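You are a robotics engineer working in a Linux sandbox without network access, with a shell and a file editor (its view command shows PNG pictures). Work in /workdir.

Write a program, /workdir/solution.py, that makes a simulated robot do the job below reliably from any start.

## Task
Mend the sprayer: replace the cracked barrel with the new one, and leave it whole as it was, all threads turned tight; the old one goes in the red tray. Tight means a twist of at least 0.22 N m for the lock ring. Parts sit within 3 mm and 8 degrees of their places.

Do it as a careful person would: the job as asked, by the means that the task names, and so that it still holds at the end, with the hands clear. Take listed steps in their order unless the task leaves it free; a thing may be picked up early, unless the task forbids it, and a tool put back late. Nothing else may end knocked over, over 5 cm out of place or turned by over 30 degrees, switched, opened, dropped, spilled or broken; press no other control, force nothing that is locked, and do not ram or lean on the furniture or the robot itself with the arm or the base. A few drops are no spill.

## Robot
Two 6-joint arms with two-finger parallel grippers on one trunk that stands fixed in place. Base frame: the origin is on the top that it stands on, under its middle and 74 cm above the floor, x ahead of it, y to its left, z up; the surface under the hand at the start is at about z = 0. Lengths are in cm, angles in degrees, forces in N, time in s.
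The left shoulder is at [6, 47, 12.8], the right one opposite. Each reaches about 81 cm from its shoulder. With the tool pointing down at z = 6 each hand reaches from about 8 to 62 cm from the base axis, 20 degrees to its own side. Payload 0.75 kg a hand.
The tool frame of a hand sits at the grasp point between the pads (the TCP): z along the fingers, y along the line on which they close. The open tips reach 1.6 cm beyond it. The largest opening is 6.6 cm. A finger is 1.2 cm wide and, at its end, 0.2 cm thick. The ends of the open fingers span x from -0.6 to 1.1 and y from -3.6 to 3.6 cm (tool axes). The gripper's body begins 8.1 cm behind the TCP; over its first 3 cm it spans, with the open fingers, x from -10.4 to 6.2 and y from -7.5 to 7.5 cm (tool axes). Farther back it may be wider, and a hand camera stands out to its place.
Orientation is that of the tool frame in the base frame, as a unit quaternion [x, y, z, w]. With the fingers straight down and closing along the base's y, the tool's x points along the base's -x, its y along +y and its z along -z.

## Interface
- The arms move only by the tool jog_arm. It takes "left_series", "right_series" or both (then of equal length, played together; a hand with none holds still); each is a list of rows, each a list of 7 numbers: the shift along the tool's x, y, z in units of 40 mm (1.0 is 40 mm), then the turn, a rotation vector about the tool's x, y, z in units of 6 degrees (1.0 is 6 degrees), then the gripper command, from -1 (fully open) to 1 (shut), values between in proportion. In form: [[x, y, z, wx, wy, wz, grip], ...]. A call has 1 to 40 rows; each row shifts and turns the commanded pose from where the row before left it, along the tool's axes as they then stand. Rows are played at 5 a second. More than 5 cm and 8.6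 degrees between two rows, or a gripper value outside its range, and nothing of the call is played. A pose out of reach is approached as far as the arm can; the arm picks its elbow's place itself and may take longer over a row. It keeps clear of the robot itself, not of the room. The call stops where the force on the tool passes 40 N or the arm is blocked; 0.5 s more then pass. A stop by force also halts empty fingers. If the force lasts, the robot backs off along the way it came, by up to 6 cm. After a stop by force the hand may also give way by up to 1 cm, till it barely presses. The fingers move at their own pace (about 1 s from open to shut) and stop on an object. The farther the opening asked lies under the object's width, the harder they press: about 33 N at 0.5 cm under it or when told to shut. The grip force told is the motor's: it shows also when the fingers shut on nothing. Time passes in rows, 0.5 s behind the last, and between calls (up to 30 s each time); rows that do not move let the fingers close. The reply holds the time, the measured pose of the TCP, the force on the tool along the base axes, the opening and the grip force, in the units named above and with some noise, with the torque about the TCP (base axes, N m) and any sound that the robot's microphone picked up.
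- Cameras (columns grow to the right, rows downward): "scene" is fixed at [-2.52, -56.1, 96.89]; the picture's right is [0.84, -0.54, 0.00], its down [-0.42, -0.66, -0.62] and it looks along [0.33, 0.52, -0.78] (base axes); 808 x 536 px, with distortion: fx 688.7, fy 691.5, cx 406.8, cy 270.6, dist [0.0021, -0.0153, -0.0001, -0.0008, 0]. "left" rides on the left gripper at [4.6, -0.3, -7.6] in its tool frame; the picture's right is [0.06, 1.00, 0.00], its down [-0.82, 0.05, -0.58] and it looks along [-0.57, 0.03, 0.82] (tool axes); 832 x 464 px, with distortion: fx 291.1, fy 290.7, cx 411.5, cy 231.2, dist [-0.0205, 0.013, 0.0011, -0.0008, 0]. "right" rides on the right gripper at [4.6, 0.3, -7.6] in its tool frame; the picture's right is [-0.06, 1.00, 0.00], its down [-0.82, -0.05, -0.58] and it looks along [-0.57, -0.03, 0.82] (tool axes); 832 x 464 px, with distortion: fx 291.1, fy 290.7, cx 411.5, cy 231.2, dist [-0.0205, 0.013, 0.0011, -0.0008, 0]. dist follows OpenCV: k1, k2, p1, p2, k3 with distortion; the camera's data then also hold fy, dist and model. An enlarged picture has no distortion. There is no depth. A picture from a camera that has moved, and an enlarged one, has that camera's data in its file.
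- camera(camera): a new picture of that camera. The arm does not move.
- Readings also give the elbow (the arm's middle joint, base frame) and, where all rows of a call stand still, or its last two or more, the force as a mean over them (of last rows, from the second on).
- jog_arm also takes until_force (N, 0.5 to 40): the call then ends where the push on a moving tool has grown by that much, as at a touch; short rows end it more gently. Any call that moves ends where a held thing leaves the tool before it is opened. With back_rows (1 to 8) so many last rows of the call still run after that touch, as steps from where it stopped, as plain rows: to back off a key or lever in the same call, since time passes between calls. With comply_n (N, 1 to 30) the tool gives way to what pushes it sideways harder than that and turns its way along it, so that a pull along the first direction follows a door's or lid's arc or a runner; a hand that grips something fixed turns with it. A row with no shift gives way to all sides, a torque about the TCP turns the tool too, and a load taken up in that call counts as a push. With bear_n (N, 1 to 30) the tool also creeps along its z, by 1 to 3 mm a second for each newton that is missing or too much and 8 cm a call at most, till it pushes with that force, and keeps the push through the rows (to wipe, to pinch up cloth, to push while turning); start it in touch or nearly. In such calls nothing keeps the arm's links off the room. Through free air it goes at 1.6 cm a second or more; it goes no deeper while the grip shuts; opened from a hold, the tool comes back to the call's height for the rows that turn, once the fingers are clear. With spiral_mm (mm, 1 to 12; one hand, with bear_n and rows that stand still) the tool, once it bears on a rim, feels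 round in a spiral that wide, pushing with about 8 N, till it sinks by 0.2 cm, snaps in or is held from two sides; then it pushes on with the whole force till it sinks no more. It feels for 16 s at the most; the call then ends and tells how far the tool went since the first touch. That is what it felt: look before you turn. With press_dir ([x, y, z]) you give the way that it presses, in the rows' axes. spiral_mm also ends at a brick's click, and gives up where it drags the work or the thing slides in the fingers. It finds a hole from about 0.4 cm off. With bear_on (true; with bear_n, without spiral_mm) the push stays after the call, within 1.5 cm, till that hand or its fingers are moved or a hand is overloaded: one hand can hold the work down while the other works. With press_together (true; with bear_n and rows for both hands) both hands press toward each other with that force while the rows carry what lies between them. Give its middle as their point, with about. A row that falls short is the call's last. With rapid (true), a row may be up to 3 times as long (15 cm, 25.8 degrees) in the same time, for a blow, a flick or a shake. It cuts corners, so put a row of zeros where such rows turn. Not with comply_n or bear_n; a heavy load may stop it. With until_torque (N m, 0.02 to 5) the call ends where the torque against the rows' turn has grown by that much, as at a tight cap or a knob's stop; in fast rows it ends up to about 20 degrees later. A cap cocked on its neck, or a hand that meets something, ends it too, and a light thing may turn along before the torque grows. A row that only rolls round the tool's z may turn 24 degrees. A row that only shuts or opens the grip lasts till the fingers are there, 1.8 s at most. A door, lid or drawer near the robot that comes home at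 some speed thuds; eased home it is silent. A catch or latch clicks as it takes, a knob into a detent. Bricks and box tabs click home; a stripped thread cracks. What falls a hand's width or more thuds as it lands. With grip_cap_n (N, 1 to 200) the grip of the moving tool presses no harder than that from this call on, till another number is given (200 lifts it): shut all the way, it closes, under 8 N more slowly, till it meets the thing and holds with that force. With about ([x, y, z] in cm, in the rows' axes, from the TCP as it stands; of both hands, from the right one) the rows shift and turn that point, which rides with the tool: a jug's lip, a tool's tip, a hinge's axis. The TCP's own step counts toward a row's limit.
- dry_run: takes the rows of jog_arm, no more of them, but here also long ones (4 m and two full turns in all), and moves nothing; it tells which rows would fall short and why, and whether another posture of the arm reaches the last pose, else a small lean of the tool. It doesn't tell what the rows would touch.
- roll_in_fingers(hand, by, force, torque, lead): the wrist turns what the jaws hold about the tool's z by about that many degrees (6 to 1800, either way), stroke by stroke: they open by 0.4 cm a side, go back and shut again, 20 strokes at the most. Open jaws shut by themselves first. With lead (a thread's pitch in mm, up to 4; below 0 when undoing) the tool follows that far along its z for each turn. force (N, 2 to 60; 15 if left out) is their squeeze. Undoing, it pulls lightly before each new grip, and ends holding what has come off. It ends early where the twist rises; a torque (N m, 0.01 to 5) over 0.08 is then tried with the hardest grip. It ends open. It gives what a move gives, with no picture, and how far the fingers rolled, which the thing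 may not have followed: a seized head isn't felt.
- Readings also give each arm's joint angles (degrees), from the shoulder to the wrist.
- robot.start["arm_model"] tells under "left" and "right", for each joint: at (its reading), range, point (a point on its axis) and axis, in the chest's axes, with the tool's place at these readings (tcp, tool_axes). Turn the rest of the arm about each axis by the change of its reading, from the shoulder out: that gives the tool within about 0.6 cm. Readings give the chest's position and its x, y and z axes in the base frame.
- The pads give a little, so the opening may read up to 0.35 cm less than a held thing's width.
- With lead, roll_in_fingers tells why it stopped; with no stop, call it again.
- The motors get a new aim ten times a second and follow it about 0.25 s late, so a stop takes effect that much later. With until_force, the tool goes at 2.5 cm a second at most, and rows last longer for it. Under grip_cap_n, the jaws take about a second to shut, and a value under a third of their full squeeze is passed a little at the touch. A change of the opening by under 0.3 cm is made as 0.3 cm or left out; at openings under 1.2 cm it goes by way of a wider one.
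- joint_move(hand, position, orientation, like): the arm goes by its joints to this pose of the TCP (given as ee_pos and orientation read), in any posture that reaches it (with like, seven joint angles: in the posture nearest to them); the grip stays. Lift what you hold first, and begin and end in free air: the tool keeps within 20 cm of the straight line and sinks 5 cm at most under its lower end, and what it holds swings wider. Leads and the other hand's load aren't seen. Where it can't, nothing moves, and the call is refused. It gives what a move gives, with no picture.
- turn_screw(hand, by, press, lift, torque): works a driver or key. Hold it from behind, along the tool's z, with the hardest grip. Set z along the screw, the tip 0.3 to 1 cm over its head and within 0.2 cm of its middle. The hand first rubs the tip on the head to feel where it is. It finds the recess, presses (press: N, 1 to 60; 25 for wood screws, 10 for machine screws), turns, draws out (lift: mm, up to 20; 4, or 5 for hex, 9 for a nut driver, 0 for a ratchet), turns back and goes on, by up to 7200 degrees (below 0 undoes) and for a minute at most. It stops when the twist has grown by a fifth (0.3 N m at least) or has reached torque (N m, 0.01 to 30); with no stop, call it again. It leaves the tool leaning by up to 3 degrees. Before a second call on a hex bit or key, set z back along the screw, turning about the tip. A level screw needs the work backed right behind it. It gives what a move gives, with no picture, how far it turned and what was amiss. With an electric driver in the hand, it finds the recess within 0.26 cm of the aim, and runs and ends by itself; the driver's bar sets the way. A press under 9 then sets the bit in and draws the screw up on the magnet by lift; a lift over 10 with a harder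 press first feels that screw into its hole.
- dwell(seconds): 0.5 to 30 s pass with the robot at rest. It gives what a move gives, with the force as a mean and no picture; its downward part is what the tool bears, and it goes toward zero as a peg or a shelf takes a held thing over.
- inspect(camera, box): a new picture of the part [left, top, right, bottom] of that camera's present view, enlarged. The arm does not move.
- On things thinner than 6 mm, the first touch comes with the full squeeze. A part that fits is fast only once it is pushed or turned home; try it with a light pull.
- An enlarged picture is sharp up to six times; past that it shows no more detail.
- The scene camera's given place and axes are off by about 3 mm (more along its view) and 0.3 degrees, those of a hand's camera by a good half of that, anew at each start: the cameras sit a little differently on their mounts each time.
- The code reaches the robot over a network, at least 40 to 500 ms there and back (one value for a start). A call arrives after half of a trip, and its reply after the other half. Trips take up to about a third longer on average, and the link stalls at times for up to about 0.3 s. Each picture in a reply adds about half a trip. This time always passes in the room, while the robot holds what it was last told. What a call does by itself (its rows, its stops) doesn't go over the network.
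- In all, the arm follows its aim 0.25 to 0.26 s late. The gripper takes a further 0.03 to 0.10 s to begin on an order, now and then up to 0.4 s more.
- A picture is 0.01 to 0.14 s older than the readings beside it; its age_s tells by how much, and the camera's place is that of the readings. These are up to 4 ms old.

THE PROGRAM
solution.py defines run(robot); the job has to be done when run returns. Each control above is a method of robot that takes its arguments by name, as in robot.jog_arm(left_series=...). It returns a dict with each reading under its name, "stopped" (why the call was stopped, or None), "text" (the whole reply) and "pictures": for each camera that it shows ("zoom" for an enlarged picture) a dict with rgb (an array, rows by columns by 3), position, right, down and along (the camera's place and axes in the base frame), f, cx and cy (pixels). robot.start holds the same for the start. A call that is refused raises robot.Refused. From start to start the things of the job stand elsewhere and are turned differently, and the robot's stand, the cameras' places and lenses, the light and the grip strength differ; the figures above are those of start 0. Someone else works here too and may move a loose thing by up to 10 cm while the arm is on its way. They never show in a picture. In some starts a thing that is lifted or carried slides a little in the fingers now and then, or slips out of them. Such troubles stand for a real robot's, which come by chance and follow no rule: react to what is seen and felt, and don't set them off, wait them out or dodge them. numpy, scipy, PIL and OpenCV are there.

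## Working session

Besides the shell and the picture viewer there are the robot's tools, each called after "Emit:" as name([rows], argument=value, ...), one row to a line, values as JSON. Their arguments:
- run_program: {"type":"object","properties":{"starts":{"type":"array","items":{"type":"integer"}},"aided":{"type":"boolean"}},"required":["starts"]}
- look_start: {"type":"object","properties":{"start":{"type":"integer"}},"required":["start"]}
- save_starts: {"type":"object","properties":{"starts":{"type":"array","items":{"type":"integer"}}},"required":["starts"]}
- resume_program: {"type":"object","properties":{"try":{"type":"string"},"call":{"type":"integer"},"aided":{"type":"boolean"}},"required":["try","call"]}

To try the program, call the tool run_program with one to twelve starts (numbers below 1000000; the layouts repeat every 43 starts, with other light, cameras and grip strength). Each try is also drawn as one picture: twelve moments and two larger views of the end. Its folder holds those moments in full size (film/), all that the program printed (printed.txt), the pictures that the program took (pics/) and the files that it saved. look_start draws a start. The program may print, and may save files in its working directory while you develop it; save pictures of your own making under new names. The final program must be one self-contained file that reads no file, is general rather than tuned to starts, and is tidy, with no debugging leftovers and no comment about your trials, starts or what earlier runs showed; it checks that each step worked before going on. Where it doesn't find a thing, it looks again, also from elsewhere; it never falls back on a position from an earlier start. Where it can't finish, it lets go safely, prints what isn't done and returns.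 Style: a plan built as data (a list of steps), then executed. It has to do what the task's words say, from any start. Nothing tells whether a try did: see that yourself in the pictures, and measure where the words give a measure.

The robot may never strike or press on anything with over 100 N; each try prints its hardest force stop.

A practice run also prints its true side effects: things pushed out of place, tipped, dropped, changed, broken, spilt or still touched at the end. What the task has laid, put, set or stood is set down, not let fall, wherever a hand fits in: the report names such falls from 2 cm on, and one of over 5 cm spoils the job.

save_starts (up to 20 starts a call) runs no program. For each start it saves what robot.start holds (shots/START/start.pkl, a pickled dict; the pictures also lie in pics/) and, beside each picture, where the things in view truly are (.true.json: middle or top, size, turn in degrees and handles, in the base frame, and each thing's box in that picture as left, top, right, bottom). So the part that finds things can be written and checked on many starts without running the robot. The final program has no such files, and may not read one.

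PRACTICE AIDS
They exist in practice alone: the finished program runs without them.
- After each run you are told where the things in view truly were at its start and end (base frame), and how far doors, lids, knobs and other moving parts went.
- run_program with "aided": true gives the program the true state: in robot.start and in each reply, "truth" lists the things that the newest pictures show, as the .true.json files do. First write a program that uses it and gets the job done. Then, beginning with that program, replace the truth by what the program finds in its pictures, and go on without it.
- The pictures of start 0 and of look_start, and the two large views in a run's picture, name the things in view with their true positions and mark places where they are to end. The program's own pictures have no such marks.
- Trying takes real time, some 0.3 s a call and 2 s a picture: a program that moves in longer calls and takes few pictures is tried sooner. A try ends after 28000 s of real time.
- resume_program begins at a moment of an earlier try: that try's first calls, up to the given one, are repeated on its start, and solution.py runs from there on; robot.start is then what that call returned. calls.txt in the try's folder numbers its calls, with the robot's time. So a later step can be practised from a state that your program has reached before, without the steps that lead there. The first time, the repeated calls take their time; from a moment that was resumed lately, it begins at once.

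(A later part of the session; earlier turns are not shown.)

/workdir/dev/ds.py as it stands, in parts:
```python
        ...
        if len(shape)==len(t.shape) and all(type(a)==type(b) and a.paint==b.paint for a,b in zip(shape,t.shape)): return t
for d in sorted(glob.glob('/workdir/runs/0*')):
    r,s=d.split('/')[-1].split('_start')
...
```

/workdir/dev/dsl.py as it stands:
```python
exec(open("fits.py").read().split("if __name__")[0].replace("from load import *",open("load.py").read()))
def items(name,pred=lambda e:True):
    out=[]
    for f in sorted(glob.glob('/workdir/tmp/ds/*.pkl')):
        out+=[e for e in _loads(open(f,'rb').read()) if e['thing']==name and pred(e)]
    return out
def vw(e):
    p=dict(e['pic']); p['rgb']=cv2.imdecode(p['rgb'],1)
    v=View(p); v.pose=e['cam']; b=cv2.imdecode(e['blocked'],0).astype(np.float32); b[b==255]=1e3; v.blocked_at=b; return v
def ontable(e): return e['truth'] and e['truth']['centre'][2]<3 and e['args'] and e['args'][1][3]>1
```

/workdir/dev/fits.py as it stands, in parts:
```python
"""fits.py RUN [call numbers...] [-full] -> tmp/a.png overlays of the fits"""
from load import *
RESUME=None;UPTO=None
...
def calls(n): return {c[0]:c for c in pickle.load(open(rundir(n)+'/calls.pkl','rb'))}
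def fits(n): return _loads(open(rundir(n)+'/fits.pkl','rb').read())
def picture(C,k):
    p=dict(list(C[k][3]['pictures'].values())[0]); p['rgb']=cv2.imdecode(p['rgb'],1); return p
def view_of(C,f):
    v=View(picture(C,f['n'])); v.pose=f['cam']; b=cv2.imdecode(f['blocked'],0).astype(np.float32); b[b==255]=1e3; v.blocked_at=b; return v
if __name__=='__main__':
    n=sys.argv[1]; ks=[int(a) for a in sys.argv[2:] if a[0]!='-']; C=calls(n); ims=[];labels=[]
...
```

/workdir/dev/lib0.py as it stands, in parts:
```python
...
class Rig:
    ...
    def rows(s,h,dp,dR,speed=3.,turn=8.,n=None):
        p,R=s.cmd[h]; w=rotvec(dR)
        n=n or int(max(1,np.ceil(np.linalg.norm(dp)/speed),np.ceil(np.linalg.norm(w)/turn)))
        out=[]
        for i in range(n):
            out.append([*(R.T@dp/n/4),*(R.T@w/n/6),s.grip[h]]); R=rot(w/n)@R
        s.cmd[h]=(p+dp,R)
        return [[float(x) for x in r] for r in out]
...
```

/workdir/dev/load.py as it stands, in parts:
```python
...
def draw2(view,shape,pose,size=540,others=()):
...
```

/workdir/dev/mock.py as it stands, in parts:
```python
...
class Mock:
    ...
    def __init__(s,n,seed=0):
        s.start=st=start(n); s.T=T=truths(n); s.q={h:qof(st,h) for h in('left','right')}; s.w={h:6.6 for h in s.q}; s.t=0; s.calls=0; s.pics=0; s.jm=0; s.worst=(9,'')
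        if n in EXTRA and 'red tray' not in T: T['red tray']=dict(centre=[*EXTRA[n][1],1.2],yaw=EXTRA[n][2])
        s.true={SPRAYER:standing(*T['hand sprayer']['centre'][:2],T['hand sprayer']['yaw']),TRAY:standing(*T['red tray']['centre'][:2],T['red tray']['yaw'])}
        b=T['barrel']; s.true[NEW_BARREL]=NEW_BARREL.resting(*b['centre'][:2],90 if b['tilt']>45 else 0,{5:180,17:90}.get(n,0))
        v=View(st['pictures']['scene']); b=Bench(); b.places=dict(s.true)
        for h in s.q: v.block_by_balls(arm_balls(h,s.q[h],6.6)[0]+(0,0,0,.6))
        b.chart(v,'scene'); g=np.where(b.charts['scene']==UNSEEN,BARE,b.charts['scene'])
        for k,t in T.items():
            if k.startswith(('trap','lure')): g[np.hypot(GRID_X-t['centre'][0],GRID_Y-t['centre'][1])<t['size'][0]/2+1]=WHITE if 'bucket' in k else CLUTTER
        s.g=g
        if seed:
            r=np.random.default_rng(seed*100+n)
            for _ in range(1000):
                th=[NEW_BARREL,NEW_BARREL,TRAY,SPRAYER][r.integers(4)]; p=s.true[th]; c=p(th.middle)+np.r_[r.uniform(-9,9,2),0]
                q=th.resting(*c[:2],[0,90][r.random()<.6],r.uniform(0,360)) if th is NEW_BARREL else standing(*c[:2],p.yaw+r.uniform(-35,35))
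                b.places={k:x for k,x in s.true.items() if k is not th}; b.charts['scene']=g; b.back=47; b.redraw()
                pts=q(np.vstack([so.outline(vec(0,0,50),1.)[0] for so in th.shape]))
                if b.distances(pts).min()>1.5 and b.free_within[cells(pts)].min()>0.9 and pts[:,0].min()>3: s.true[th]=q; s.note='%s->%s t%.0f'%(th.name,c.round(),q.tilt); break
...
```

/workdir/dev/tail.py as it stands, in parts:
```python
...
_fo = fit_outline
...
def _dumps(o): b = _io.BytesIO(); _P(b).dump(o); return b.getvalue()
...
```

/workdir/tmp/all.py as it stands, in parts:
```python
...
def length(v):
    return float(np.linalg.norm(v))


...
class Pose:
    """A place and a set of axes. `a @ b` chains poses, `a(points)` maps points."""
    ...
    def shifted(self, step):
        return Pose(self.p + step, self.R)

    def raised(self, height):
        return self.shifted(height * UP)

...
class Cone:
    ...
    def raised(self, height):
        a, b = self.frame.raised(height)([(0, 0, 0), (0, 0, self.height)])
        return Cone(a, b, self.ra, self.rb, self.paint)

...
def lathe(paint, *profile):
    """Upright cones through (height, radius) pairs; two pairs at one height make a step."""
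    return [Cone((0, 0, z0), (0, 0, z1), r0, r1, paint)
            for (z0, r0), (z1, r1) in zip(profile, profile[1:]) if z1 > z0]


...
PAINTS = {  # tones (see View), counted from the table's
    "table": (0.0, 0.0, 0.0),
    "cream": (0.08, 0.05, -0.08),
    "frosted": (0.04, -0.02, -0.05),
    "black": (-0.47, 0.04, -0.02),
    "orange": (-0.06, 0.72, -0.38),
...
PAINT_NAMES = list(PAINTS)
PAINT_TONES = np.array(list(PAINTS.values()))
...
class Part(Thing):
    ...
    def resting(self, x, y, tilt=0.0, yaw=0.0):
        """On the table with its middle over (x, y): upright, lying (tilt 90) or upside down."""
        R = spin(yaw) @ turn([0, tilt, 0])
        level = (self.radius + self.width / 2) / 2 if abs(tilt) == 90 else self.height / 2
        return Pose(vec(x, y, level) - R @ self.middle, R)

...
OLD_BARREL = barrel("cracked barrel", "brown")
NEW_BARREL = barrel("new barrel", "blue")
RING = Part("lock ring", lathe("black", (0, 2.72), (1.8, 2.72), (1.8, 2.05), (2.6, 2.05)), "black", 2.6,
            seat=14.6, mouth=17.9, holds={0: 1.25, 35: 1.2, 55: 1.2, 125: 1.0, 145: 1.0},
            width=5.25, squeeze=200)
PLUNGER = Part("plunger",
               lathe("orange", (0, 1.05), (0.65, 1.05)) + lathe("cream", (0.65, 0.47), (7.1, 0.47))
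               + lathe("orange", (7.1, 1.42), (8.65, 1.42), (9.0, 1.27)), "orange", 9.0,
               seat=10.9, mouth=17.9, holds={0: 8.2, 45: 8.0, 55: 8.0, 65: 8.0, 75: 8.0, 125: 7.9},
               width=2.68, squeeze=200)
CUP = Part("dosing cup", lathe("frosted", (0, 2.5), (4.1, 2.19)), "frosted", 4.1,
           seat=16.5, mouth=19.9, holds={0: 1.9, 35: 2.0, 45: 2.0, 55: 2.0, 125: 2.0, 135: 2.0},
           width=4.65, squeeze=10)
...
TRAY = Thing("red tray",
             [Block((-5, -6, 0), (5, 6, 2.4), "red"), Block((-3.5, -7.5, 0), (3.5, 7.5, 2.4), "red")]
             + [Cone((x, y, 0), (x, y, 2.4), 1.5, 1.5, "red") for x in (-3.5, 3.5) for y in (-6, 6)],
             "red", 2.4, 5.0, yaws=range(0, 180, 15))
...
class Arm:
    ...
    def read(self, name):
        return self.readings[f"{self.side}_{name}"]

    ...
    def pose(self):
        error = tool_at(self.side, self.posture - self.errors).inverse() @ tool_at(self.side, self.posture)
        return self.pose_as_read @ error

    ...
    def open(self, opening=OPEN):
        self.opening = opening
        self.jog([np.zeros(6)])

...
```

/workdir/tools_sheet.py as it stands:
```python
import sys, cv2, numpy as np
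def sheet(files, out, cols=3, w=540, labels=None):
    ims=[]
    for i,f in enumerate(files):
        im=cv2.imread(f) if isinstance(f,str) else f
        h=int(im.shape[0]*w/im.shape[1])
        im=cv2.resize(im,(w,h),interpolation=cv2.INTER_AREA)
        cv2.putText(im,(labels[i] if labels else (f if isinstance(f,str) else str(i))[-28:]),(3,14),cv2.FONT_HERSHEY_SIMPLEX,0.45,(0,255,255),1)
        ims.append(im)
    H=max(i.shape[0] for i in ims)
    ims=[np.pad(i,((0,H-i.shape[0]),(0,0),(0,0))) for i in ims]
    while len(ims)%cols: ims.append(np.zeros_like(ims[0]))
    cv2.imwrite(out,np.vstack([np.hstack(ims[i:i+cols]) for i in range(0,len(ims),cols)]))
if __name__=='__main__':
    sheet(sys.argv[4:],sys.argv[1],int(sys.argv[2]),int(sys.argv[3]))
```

View /workdir/tmp/a.png

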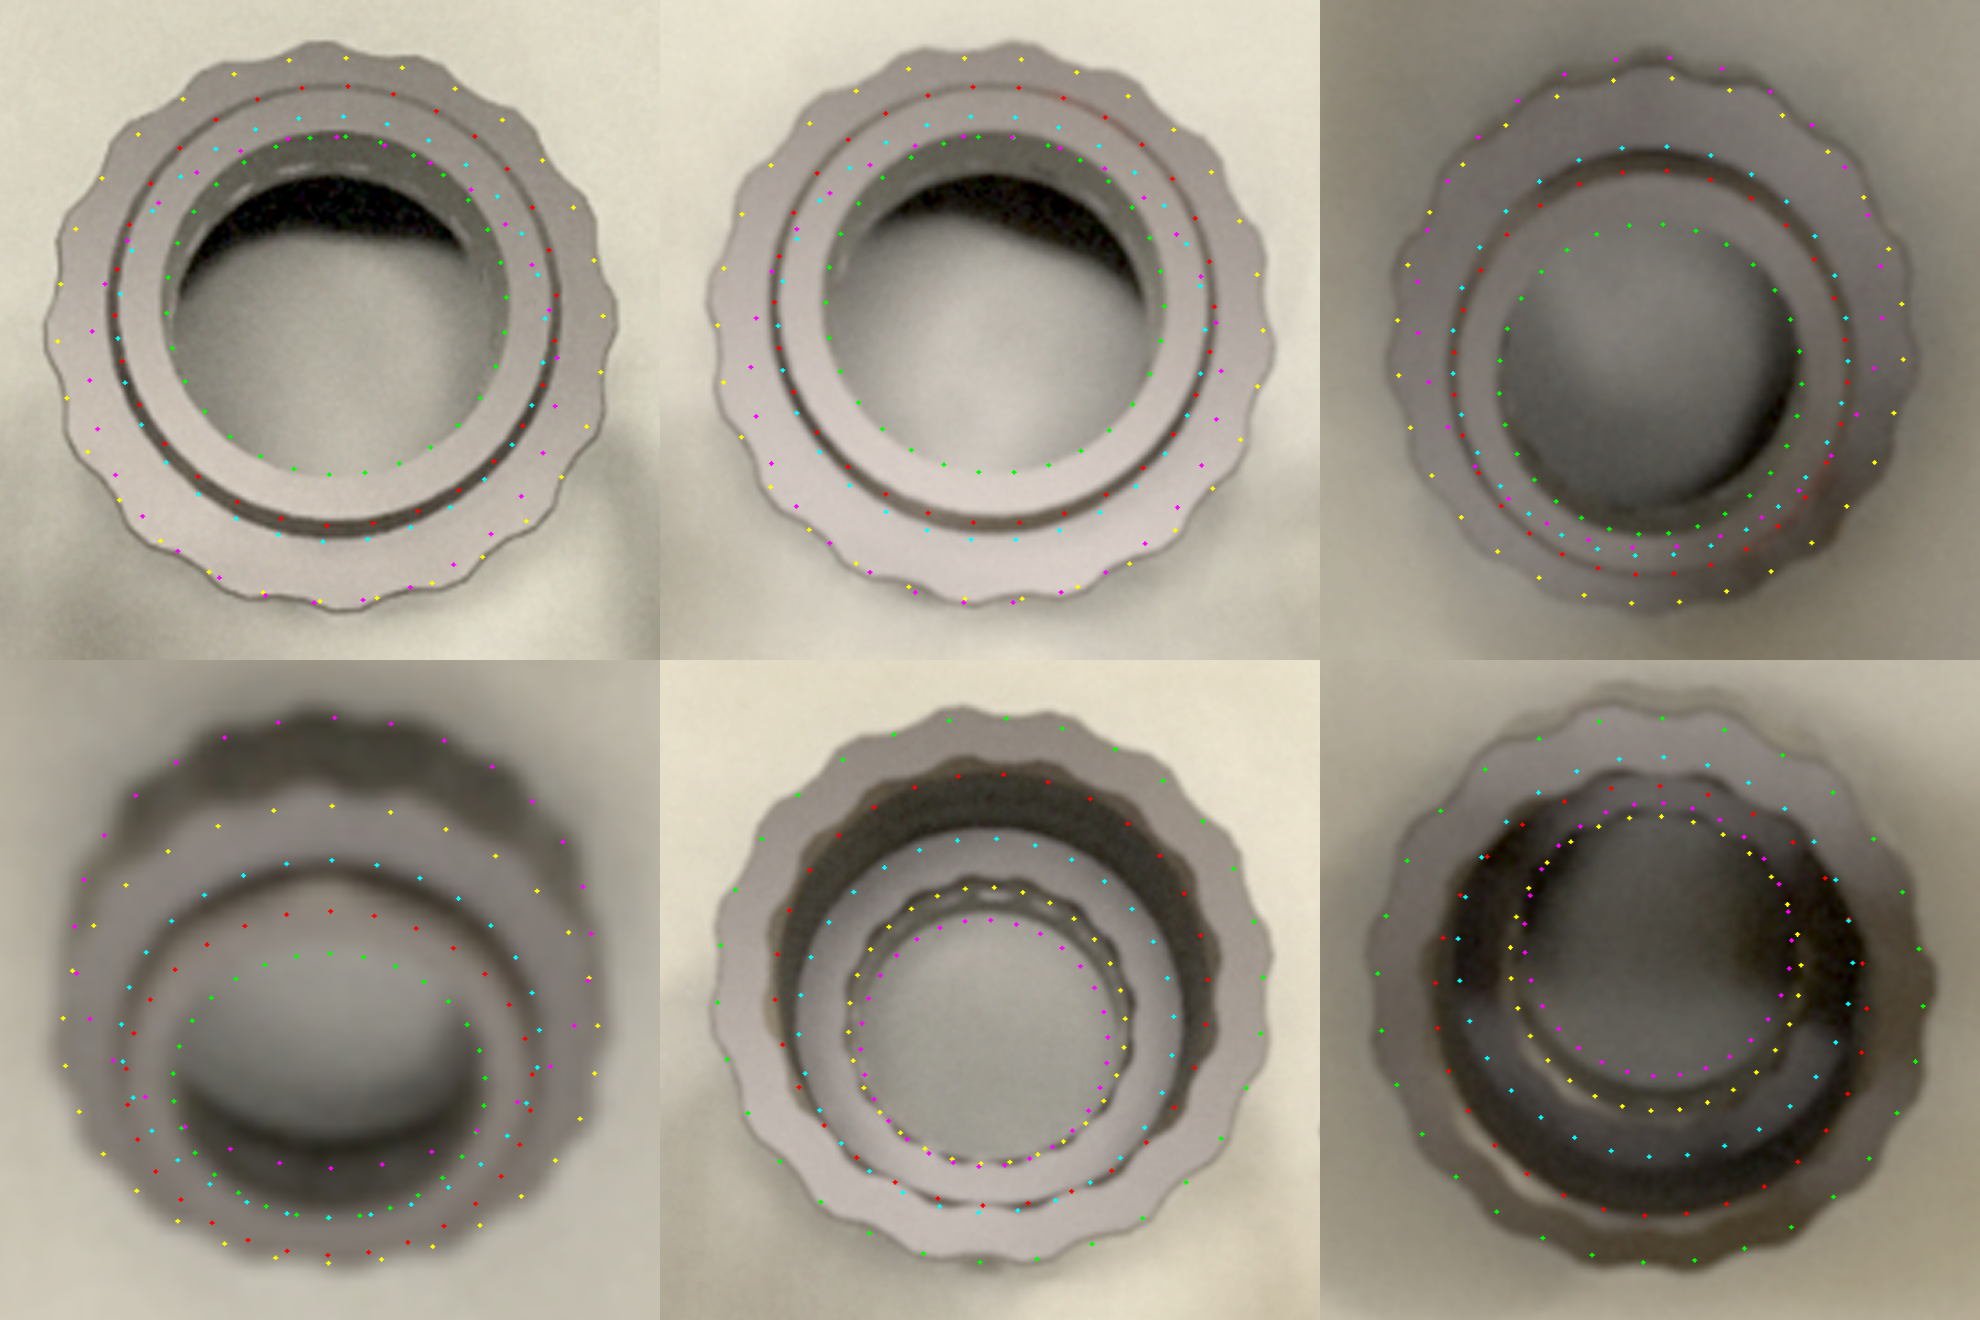

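```bash
cd /workdir/dev; cat > r4.py <<'E'
exec(open('dsl.py').read())
I={(e['run'],e['n']):e for e in items('lock ring',ontable)}
REF=pickle.load(open('../tmp/ref.pkl','rb')); REF.pop(('21.5',172)); REF.pop(('23.16',209),0)
def setp(**k):
    global PAINT_NAMES,PAINT_TONES
    PAINTS.update(k); PAINT_NAMES=list(PAINTS); PAINT_TONES=np.array(list(PAINTS.values()))
def disc(p,z,r): return lathe(p,(z,r),(z+.01,r))
plain=lambda p: lathe(p,(0,2.72),(1.8,2.72),(1.8,2.05),(2.6,2.05))
V={'old':(dict(),plain('black')),
 'plain.22':(dict(shiny=(-.22,.035,.015)),plain('shiny')),
 'bore':(dict(shiny=(-.22,.035,.015),hole=(-.33,.035,0)),plain('shiny')+disc('hole',2.6,1.53)+disc('hole',-.01,2.17)),
 'bore signed':(dict(shiny=(-.22,.035,.015),hole=(-.38,.035,0)),plain('shiny')+disc('hole',2.6,1.53)+disc('hole',-.01,2.17)),
 'bore+collar':(dict(shiny=(-.22,.035,.015),hole=(-.33,.035,0)),lathe('shiny',(0,2.72),(1.8,2.72))+lathe('hole',(1.8,2.03),(2.59,2.03))+disc('shiny',2.59,1.92)+disc('hole',2.6,1.53)+disc('hole',-.01,2.17)),
}
views={k:vw(I[k]) for k in REF if I[k]['args'][2]!=0.8 or k[0] in('23.16','23.53')}
for name,(pp,shape) in V.items():
    if sys.argv[1:] and name not in sys.argv[1:]: continue
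    setp(**pp); rng=np.random.default_rng(0); rows=[]
    for k,v in views.items():
        P=Pose(*REF[k]); m=P(RING.middle); e=I[k]
        for t in range(3):
            g=P.shifted(rng.normal(size=3)*(.7,.7,.25)); f=_fo(v,shape,g,g(RING.middle),(3,.6,2.2,6),3.0,e['others'])
            rows.append((k,f.quality,length(f.pose(RING.middle)-m),*(f.pose(RING.middle)-m)))
        g=RING.resting(*m[:2],180 if P.tilt<90 else 0).raised(m[2]-1.3); w=_fo(v,shape,g,g(RING.middle),(3,.6,2.2,6),1.5,e['others'])
        rows[-1]+=(w.quality,(w.pose(RING.middle)-m)[2])
    q=np.array([r[1] for r in rows]); d=np.array([r[2] for r in rows]); ok=d<.45
    W=np.array([(r[1]-r[6],r[7]) for r in rows if len(r)>6 and r[2]<.45])
    print(name,'ok %d/%d'%(ok.sum(),len(ok)),'q',np.percentile(q[ok],[0,5,50]),'bias',np.mean([r[3:6] for r in rows if r[2]<.45],0),'bad q',np.sort(q[~ok])[::-1][:6],'margin',np.percentile(W[:,0],[0,5,25,50]),'dz',np.percentile(W[:,1],[5,50,95]))
    print('   bad',[(r[0],round(r[1],2),round(r[5],1)) for r in rows if r[2]>=.45][:12])
E
time python3 r4.py
```

```text
old ok 203/216 q [0.53 0.63 0.86] bias [ 0.01  0.   -0.04] bad q [0.7  0.7  0.69 0.68 0.67 0.66] margin [-0.03 -0.01 -0.    0.  ] dz [-0.94 -0.81 -0.67]
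   bad [(('23.16', 131), 0.7, np.float64(-2.1)), (('23.16', 131), 0.68, np.float64(-2.1)), (('23.16', 187), 0.69, np.float64(-2.1)), (('23.16', 187), 0.26, np.float64(0.2)), (('23.16', 190), 0.5, np.float64(-0.4)), (('23.16', 196), 0.67, np.float64(-1.8)), (('23.16', 199), 0.48, np.float64(-0.3)), (('23.16', 199), 0.64, np.float64(-1.4)), (('23.16', 205), 0.64, np.float64(-1.8)), (('23.16', 205), 0.54, np.float64(-1.0)), (('23.49', 132), 0.51, np.float64(-1.6)), (('23.53', 211), 0.7, np.float64(-1.8))]
plain.22 ok 207/216 q [0.76 0.88 0.98] bias [ 0.01  0.   -0.05] bad q [0.75 0.75 0.72 0.66 0.66 0.65] margin [-0.11 -0.02 -0.    0.  ] dz [-0.94 -0.82 -0.71]
   bad [(('23.16', 131), 0.75, np.float64(-2.1)), (('23.16', 187), 0.64, np.float64(-1.4)), (('23.16', 190), 0.65, np.float64(-0.4)), (('23.16', 196), 0.63, np.float64(-1.6)), (('23.16', 199), 0.66, np.float64(-0.2)), (('23.16', 199), 0.66, np.float64(-1.4)), (('23.16', 205), 0.75, np.float64(-1.9)), (('23.49', 132), 0.63, np.float64(-1.6)), (('23.53', 225), 0.72, np.float64(-0.8))]
bore ok 209/216 q [0.47 0.88 0.94] bias [-0.    0.01  0.01] bad q [0.7  0.68 0.68 0.67 0.67 0.56] margin [-0.18 -0.    0.05  0.13] dz [-0.95 -0.68  0.33]
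   bad [(('23.16', 187), 0.54, np.float64(-0.5)), (('23.16', 190), 0.68, np.float64(-0.4)), (('23.16', 196), 0.56, np.float64(-0.4)), (('23.16', 199), 0.67, np.float64(-0.7)), (('23.53', 225), 0.68, np.float64(-0.3)), (('23.53', 225), 0.67, np.float64(-0.3)), (('23.53', 225), 0.7, np.float64(-0.2))]
bore signed ok 211/216 q [0.67 0.73 0.86] bias [-0.    0.01 -0.  ] bad q [0.85 0.72 0.69 0.59 0.51] margin [-0.05 -0.01  0.14  0.26] dz [-0.96  0.27  0.51]
   bad [(('23.16', 190), 0.59, np.float64(-0.4)), (('23.16', 199), 0.51, np.float64(-0.5)), (('23.53', 225), 0.72, np.float64(-0.3)), (('23.53', 225), 0.69, np.float64(-0.3)), (('23.53', 225), 0.85, np.float64(-0.1))]
bore+collar ok 201/216 q [0.66 0.8  0.88] bias [-0.    0.    0.02] bad q [0.72 0.71 0.68 0.66 0.66 0.65] margin [-0.1  -0.06  0.01  0.09] dz [-0.95 -0.65  0.33]
   bad [(('21.3', 126), 0.63, np.float64(-0.9)), (('21.3', 231), 0.56, np.float64(-0.9)), (('23.16', 187), 0.65, np.float64(-1.1)), (('23.16', 190), 0.66, np.float64(-0.7)), (('23.16', 199), 0.72, np.float64(-1.3)), (('23.18', 131), 0.64, np.float64(-0.8)), (('23.18', 183), 0.62, np.float64(-0.8)), (('23.49', 132), 0.66, np.float64(-0.9)), (('23.50', 129), 0.62, np.float64(-0.8)), (('23.53', 208), 0.63, np.float64(-1.0)), (('23.53', 208), 0.62, np.float64(-0.9)), (('23.53', 208), 0.62, np.float64(-0.9))]
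real	0m53.365s
user	0m52.977s
sys	0m1.155s
```

```bash
cd /workdir/dev; cat > r5.py <<'E'
exec(open('dsl.py').read())
for t in (CUP,PLUNGER,OLD_BARREL,NEW_BARREL,TRAY):
    I=items(t.name,lambda e:e['truth'] and e['truth']['centre'][2]<8 and e['args'] and e['args'][1][3]>1); R=[]
    for e in I:
        f=e['fit']; c=np.array(e['truth']['centre']); d=f.pose(t.middle)-c
        R.append((f.quality,f.share,*d,e['camera']=='scene'))
        if f.quality<.72 or abs(d[2])>.65 or length(d[:2])>1.8: print('   ',e['run'],e['n'],e['camera'],'q%.2f s%.2f'%(f.quality,f.share),d,'t%.0f'%f.pose.tilt,e['truth'].get('tilt'),'rad',e['args'][2],'z',c[2])
    R=np.array(R); print(t.name,len(I),'q',np.percentile(R[:,0],[0,5,25,50]),'dz',np.percentile(R[:,4],[0,5,50,95,100]))
E
python3 r5.py
```

```text
    18.7 283 left q0.47 s1.00 [-0.99  4.39  0.52] t0 0 rad 0.8 z 2.1
dosing cup 83 q [0.47 1.   1.   1.  ] dz [-0.36 -0.26 -0.02  0.14  0.52]
    21.13 260 left q0.99 s1.00 [-0.08  0.66 -0.67] t1 0 rad 3.0 z 4.5
    23.15 248 left q0.99 s1.00 [-0.55  0.18 -0.72] t0 0 rad 3.0 z 4.5
    23.19 245 left q0.99 s1.00 [ 0.01 -0.12 -0.73] t0 0 rad 3.0 z 4.5
    23.51 260 left q0.98 s1.00 [-0.16 -0.51 -0.66] t1 0 rad 3.0 z 4.5
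plunger 80 q [0.96 0.98 0.99 0.99] dz [-0.73 -0.64 -0.35 -0.07  0.1 ]
    18.1 157 left q0.89 s0.80 [ 0.76  0.14 -0.65] t2 0 rad 4.0 z 5.7
    18.4 152 left q0.73 s0.81 [ 0.25 -1.26 -0.89] t3 0 rad 4.0 z 5.7
    18.6 308 left q0.94 s0.81 [-0.22 -1.49 -0.73] t1 0 rad 4.0 z 5.7
    18.7 148 left q0.97 s0.81 [ 0.69  0.1  -0.65] t3 0 rad 4.0 z 5.7
    18.7 319 left q0.95 s0.81 [ 0.68  0.11 -0.65] t3 0 rad 4.0 z 5.7
    18.8 149 left q0.90 s0.82 [ 0.34 -0.73 -0.88] t2 0 rad 4.0 z 5.7
    18.8 297 left q0.91 s0.81 [ 0.43 -0.9  -1.  ] t1 0 rad 4.0 z 5.7
    21.1 150 left q0.91 s0.80 [ 0.71  0.09 -0.76] t2 0 rad 4.0 z 5.7
    21.1 345 left q0.93 s0.81 [ 0.62  0.12 -0.67] t2 0 rad 4.0 z 5.7
    21.11 151 left q0.94 s0.80 [ 0.69 -0.12 -0.85] t2 0 rad 4.0 z 5.7
    21.11 301 left q0.95 s0.79 [ 0.7  -0.15 -0.94] t2 0 rad 4.0 z 5.7
    21.12 176 left q0.91 s0.82 [ 0.83  0.44 -0.79] t1 0 rad 4.0 z 5.7
    21.12 450 left q0.93 s0.81 [ 1.05  0.84 -0.94] t1 0 rad 4.0 z 5.7
    21.13 168 left q0.91 s0.79 [ 0.44  0.03 -0.97] t1 0 rad 4.0 z 5.7
    21.13 311 left q0.94 s0.80 [ 0.27  0.16 -0.72] t2 0 rad 4.0 z 5.7
    21.15 158 left q0.83 s0.80 [-0.46 -0.23 -0.97] t4 0 rad 4.0 z 5.7
    21.15 340 left q0.88 s0.80 [-0.35 -0.41 -1.  ] t2 0 rad 4.0 z 5.7
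    21.4 151 left q0.79 s0.81 [ 0.46 -1.47 -1.18] t1 0 rad 4.0 z 5.7
    21.4 419 left q0.83 s0.79 [ 0.56 -1.6  -1.39] t1 0 rad 4.0 z 5.7
    23.12 163 left q0.85 s0.81 [ 0.92  0.63 -0.81] t1 0 rad 4.0 z 5.7
    23.12 369 left q0.90 s0.81 [ 0.93  0.64 -0.81] t1 0 rad 4.0 z 5.7
    23.14 163 left q0.83 s0.80 [-0.63 -1.09 -1.08] t4 0 rad 4.0 z 5.7
    23.14 327 left q0.89 s0.80 [-0.55 -1.14 -0.99] t2 0 rad 4.0 z 5.7
    23.15 157 left q0.80 s0.79 [-0.36 -0.35 -1.02] t3 0 rad 4.0 z 5.7
    23.15 303 left q0.85 s0.79 [-0.32 -0.37 -1.01] t3 0 rad 4.0 z 5.7
    23.16 155 left q0.66 s0.80 [ 1.04 -0.78 -1.14] t2 0 rad 4.0 z 5.7
    23.17 159 left q0.86 s0.79 [ 0.88 -0.56 -0.77] t3 0 rad 4.0 z 5.7
    23.17 312 left q0.86 s0.79 [ 0.9  -0.82 -0.93] t2 0 rad 4.0 z 5.7
    23.4 157 left q0.80 s0.80 [ 0.3  -1.39 -1.02] t2 0 rad 4.0 z 5.7
    23.4 311 left q0.85 s0.79 [ 0.49 -1.62 -1.35] t1 0 rad 4.0 z 5.7
    23.51 157 left q0.85 s0.80 [ 0.17 -0.82 -1.18] t4 0 rad 4.0 z 5.7
    23.51 313 left q0.88 s0.81 [ 0.22 -0.86 -1.09] t2 0 rad 4.0 z 5.7
cracked barrel 89 q [0.66 0.81 0.9  0.94] dz [-1.39 -1.12 -0.47 -0.08  0.03]
    18.0 12 right q0.85 s1.00 [ 0.24  0.91 -0.93] t1 0 rad 4.0 z 5.3
    18.1 12 right q0.91 s1.00 [ 0.25  0.86 -0.68] t0 0 rad 4.0 z 5.3
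    18.11 11 right q0.26 s0.94 [ 2.64 -3.16 -3.88] t92 0 rad 4.0 z 5.3
    18.11 17 right q0.64 s1.00 [ 0.34 -0.02 -0.09] t1 0 rad 0.8 z 5.3
    18.2 12 right q0.87 s1.00 [-0.19  1.25 -0.96] t1 0 rad 4.0 z 5.8
    18.2 15 right q0.69 s1.00 [-0.83  0.77 -0.41] t1 0 rad 3.0 z 5.8
    18.2 18 right q0.68 s1.00 [-0.87  0.7  -0.41] t1 0 rad 0.8 z 5.8
    18.3 12 right q0.87 s1.00 [ 0.34  1.02 -0.97] t1 0 rad 4.0 z 5.3
    18.4 12 right q0.88 s1.00 [ 0.25  0.99 -1.26] t0 0 rad 4.0 z 5.3
    18.4 16 left q0.66 s1.00 [-0.74 -1.38 -0.07] t2 0 rad 3.0 z 5.3
    18.4 32 left q0.71 s1.00 [-0.63 -0.53  0.11] t3 0 rad 1.5 z 5.3
    18.5 12 right q0.79 s1.00 [ 0.13  0.9  -1.43] t92 87 rad 4.0 z 1.8
    18.6 12 left q0.08 s1.00 [ 2.3   2.55 -3.65] t89 0 rad 4.0 z 5.3
    18.7 11 left q0.08 s1.00 [ 2.71  4.05 -3.56] t88 0 rad 4.0 z 5.3
    18.7 16 left q0.66 s1.00 [ 0.55  0.26 -0.23] t1 0 rad 0.8 z 5.3
    18.8 12 right q0.82 s1.00 [ 0.04  0.51 -0.86] t0 0 rad 4.0 z 5.3
    18.9 11 left q0.11 s1.00 [ 3.06  3.28 -3.74] t89 0 rad 4.0 z 5.3
    21.0 12 right q1.00 s1.00 [ 0.17  0.86 -0.93] t1 0 rad 4.0 z 5.3
    21.13 32 left q0.97 s1.00 [ 0.31 -0.58 -0.95] t88 87 rad 4.0 z 1.8
    21.15 12 right q1.00 s1.00 [ 0.14  0.67 -0.86] t1 0 rad 4.0 z 5.3
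    21.2 12 right q1.00 s1.00 [-0.19  1.21 -0.86] t1 0 rad 4.0 z 5.8
    21.3 12 right q1.00 s1.00 [ 0.29  0.99 -0.96] t1 0 rad 4.0 z 5.3
    21.4 12 right q0.99 s1.00 [ 0.27  0.97 -1.23] t0 0 rad 4.0 z 5.3
    21.4 31 left q0.67 s1.00 [-0.62 -0.54  0.04] t1 0 rad 1.5 z 5.3
    21.4 153 left q0.60 s1.00 [-0.33 -0.72 -0.65] t1 0 rad 3.0 z 5.3
    21.4 156 left q0.70 s1.00 [-0.36 -0.7  -0.4 ] t1 0 rad 0.8 z 5.3
    21.5 12 right q0.80 s1.00 [ 0.12  0.87 -1.41] t92 87 rad 4.0 z 1.8
    21.9 11 left q1.00 s1.00 [ 0.76 -0.74 -0.76] t0 0 rad 4.0 z 5.3
    23.14 12 right q0.93 s1.00 [ 1.   0.8 -0.8] t1 0 rad 4.0 z 5.3
    23.14 16 left q0.99 s1.00 [-1.19 -1.02 -0.69] t1 0 rad 3.0 z 5.3
    23.15 12 right q0.99 s1.00 [ 0.15  0.65 -0.82] t1 0 rad 4.0 z 5.3
    23.16 12 right q0.94 s1.00 [ 0.48  0.34 -0.77] t1 0 rad 4.0 z 5.8
    23.19 11 left q1.00 s1.00 [ 0.12 -0.87 -0.88] t0 0 rad 4.0 z 5.3
    23.4 12 right q0.99 s1.00 [ 0.25  0.98 -1.24] t0 0 rad 4.0 z 5.3
    23.4 32 left q0.64 s1.00 [-0.44 -0.58  0.26] t2 0 rad 1.5 z 5.3
    23.4 159 left q0.62 s1.00 [-0.21 -0.76 -0.58] t1 0 rad 3.0 z 5.3
    23.4 162 left q0.71 s1.00 [-0.25 -0.76 -0.36] t1 0 rad 0.8 z 5.3
    23.51 12 right q1.00 s1.00 [ 0.39  0.66 -0.8 ] t0 0 rad 4.0 z 5.3
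    23.53 11 left q1.00 s1.00 [ 0.45 -1.52 -0.66] t1 0 rad 4.0 z 5.3
new barrel 206 q [0.08 0.67 0.8  0.88] dz [-3.88 -0.96 -0.17  0.12  0.28]
    18.4 9 left q0.88 s1.00 [ 0.3  -1.02 -0.9 ] t1 0 rad 4.0 z 1.2
    18.4 150 left q0.88 s0.86 [ 0.27 -1.12 -0.88] t1 0 rad 4.0 z 1.2
    18.6 10 left q0.89 s1.00 [-0.03 -1.26 -0.65] t5 0 rad 4.0 z 1.2
    18.6 147 left q0.88 s0.89 [-0.26 -1.47 -0.77] t4 0 rad 4.0 z 1.2
    18.6 306 left q0.89 s0.89 [-0.29 -1.47 -0.71] t4 0 rad 4.0 z 1.2
    18.8 9 left q0.90 s1.00 [ 0.51 -0.64 -1.  ] t2 0 rad 4.0 z 1.2
    18.8 147 left q0.88 s0.88 [ 0.34 -0.74 -0.97] t2 0 rad 4.0 z 1.2
    18.8 295 left q0.89 s0.87 [ 0.34 -0.72 -0.96] t2 0 rad 4.0 z 1.2
    21.0 293 scene q0.96 s0.56 [-0.35  0.44 -0.97] t5 0 rad 3.0 z 1.2
    21.1 334 scene q0.97 s0.76 [ 1.52  2.38 -1.31] t3 0 rad 3.0 z 1.2
    21.11 286 scene q1.00 s0.27 [ 1.19 -0.6  -0.99] t4 0 rad 3.0 z 1.2
    21.12 174 left q0.89 s0.77 [ 0.7   0.4  -0.95] t2 0 rad 4.0 z 1.2
    21.12 438 scene q0.00 s0.00 [ 0.7   0.4  -0.95] t0 0 rad 3.0 z 1.2
    21.12 448 left q0.85 s0.88 [ 0.93  1.01 -0.94] t1 0 rad 4.0 z 1.2
    21.15 156 left q0.95 s0.85 [-0.45 -0.27 -0.65] t4 0 rad 4.0 z 1.2
    21.15 329 scene q0.84 s0.52 [ 0.95  1.56 -0.92] t1 0 rad 3.0 z 1.2
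    21.15 338 left q0.96 s0.76 [-0.36 -0.36 -0.67] t4 0 rad 4.0 z 1.2
    21.2 300 scene q0.95 s0.90 [ 1.26  1.12 -2.04] t3 0 rad 3.0 z 1.2
    21.3 343 scene q0.97 s0.57 [ 1.04 -0.39 -0.99] t2 0 rad 3.0 z 1.2
    21.4 9 left q0.88 s1.00 [ 0.3  -1.05 -0.89] t2 0 rad 4.0 z 1.2
    21.4 149 left q0.90 s0.86 [ 0.3  -1.09 -0.91] t1 0 rad 4.0 z 1.2
    21.4 405 scene q0.95 s0.26 [ 0.02 -0.4  -0.97] t0 0 rad 3.0 z 1.2
    21.4 417 left q0.86 s0.87 [ 0.21 -1.07 -0.84] t1 0 rad 4.0 z 1.2
    21.5 289 scene q0.84 s0.57 [ 0.65  1.84 -0.96] t4 0 rad 3.0 z 1.2
    21.9 366 scene q0.98 s0.73 [ 0.8   1.99 -0.59] t4 0 rad 3.0 z 1.2
    23.12 161 left q0.95 s0.79 [ 0.79  0.71 -0.88] t3 0 rad 4.0 z 1.2
    23.12 356 scene q0.00 s0.00 [ 0.79  0.71 -0.88] t0 0 rad 3.0 z 1.2
    23.12 367 left q0.94 s0.89 [ 0.72  0.73 -0.86] t3 0 rad 4.0 z 1.2
    23.14 9 left q0.94 s1.00 [-0.14 -1.07 -0.73] t5 0 rad 4.0 z 1.2
    23.14 161 left q0.94 s0.90 [-0.85 -1.02 -0.8 ] t5 0 rad 4.0 z 1.2
    23.14 315 scene q0.99 s0.82 [ 0.42  1.68 -1.77] t5 0 rad 3.0 z 1.2
    23.14 325 left q0.93 s0.74 [-0.71 -1.09 -0.89] t4 0 rad 4.0 z 1.2
    23.15 155 left q0.96 s0.86 [-0.47 -0.29 -0.66] t5 0 rad 4.0 z 1.2
    23.15 292 scene q0.82 s0.54 [ 1.17  1.98 -1.19] t1 0 rad 3.0 z 1.2
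    23.16 9 left q0.90 s1.00 [ 0.77 -0.6  -0.83] t3 0 rad 4.0 z 1.2
    23.16 153 left q0.88 s0.87 [ 0.71 -0.66 -0.86] t2 0 rad 4.0 z 1.2
    23.17 300 scene q0.96 s0.86 [ 1.02  2.07 -1.55] t4 0 rad 3.0 z 1.2
    23.18 362 scene q0.98 s0.97 [ 0.52  0.06 -1.66] t2 0 rad 3.0 z 1.2
    23.19 289 scene q0.99 s0.95 [ 1.34  1.67 -1.28] t4 0 rad 3.0 z 1.2
    23.4 9 left q0.88 s1.00 [ 0.27 -1.02 -0.92] t2 0 rad 4.0 z 1.2
    23.4 155 left q0.88 s0.86 [ 0.29 -1.11 -0.87] t1 0 rad 4.0 z 1.2
    23.4 297 scene q0.98 s0.24 [ 0.06 -0.35 -0.89] t0 0 rad 3.0 z 1.2
    23.4 309 left q0.90 s0.87 [ 0.24 -1.05 -0.84] t1 0 rad 4.0 z 1.2
    23.49 10 left q0.94 s0.89 [-0.07 -1.26 -0.67] t5 0 rad 4.0 z 1.2
    23.49 153 left q0.89 s0.83 [-0.3  -1.36 -0.72] t3 0 rad 4.0 z 1.2
    23.49 290 scene q0.81 s0.94 [ 1.24  1.24 -1.42] t7 0 rad 3.0 z 1.2
    23.49 301 left q0.95 s0.67 [-0.36 -1.46 -0.84] t5 0 rad 4.0 z 1.2
    23.50 313 scene q0.86 s0.91 [-0.14  1.89 -1.41] t3 0 rad 3.0 z 1.2
    23.51 9 left q0.85 s1.00 [ 0.37 -0.56 -1.04] t3 0 rad 4.0 z 1.2
    23.51 155 left q0.83 s0.87 [ 0.15 -0.78 -0.99] t2 0 rad 4.0 z 1.2
    23.51 302 scene q0.98 s0.79 [ 0.94  1.25 -1.53] t4 0 rad 3.0 z 1.2
    23.51 311 left q0.83 s0.81 [ 0.17 -0.84 -1.13] t3 0 rad 4.0 z 1.2
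red tray 140 q [0.   0.84 0.91 0.96] dz [-2.04 -1.32 -0.45  0.1   0.28]
```

```bash
cd /workdir/dev; cat > r6.py <<'E'
exec(open('dsl.py').read())
ims=[];L=[]
I=items('new barrel',lambda e:e['truth'] and e['args'] and e['args'][1][3]>1 and e['fit'].quality>.4 and not e['run'].startswith('18'))
I.sort(key=lambda e:e['fit'].quality)
for e in I[:15]:
    ims.append(draw2(vw(e),NEW_BARREL.shape,e['fit'].pose,400,e['others'])); L.append('%s %d q%.2f'%(e['run'],e['n'],e['fit'].quality))
sheet(ims,'/workdir/tmp/a.png',5,400,L)
E
python3 r6.py
```

```text
(no output)
```

View /workdir/tmp/a.png

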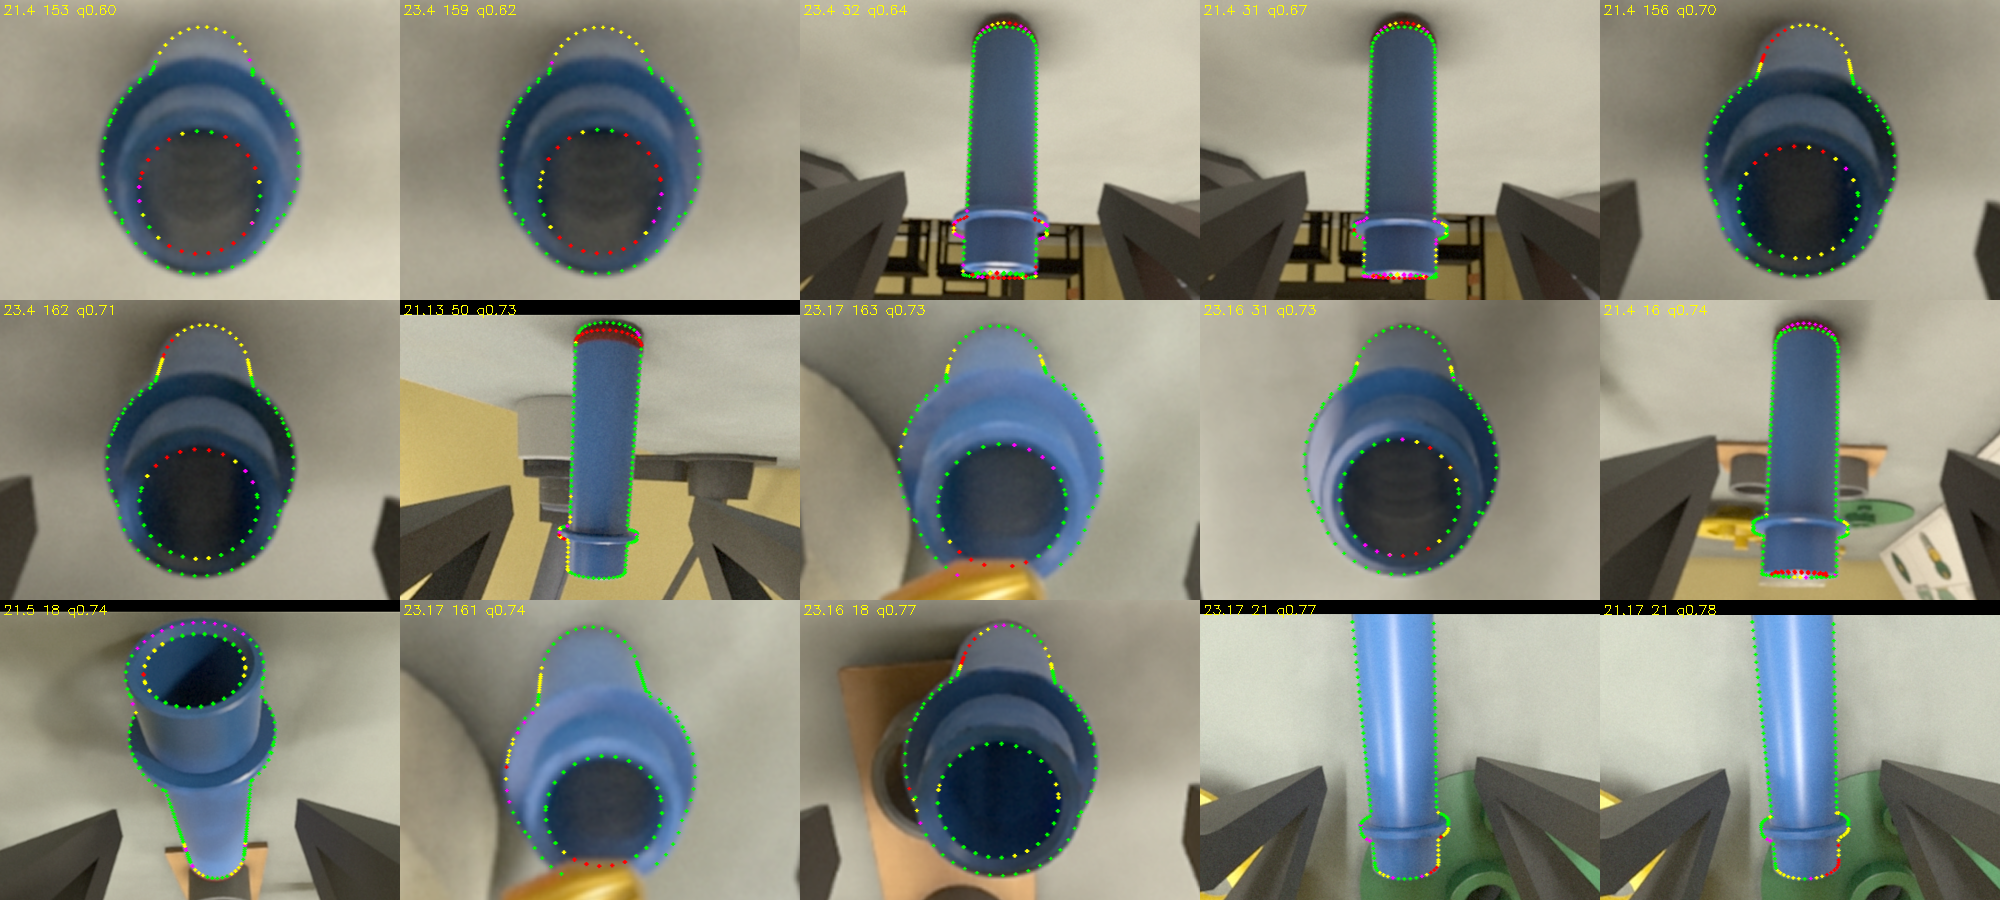

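```bash
cd /workdir; cp -r src tmp/src_023; cat dev/ed.py; cd dev; cat > ds2.py <<'E'
"""sprayer fits -> tmp/ds_s/<run>.pkl (every third)"""
exec(open("fits.py").read().split("if __name__")[0].replace("from load import *",open("load.py").read()))
import os
os.makedirs('/workdir/tmp/ds_s',exist_ok=True)
for d in sorted(glob.glob('/workdir/runs/0*')):
    r,s=d.split('/')[-1].split('_start')
    if int(r) not in map(int,sys.argv[1:]): continue
    n='%d.%s'%(int(r),s); C=calls(n); out={}
    for f in fits(n):
        if not any(x.paint=='brass' for x in f['shape']) or f['n'] not in C or f['n'] in out or not f['args']: continue
        T={x['name']:x for x in C[f['n']][3].get('truth') or []}
        out[f['n']]=dict(run=n,n=f['n'],shape=f['shape'],pic=list(C[f['n']][3]['pictures'].values())[0],camera=list(C[f['n']][3]['pictures'])[0],cam=f['cam'],blocked=f['blocked'],others=f['others'],guess=f['guess'],args=f['args'],fit=f['fit'],truth=T.get('hand sprayer'),all=T)
    L=list(out.values()); L=L[:3]+L[3::3]
    open('/workdir/tmp/ds_s/%s.pkl'%n,'wb').write(_dumps(L)); print(n,len(L),end='; ')
E
python3 ds2.py 21 23
```

```text
def sub(p,*pairs):
    p='/workdir/'+p; s=open(p).read()
    for a,b in pairs:
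        assert s.count(a)==1,(s.count(a),a); s=s.replace(a,b)
    open(p,'w').write(s)
21.0 16; 21.1 17; 21.11 15; 21.12 27; 21.13 16; 21.15 16; 21.17 5; 21.2 17; 21.3 20; 21.4 24; 21.5 15; 21.9 21; 23.12 16; 23.14 15; 23.15 14; 23.16 9; 23.17 14; 23.18 16; 23.19 14; 23.4 14; 23.49 14; 23.50 15; 23.51 14; 23.53 10; 
```

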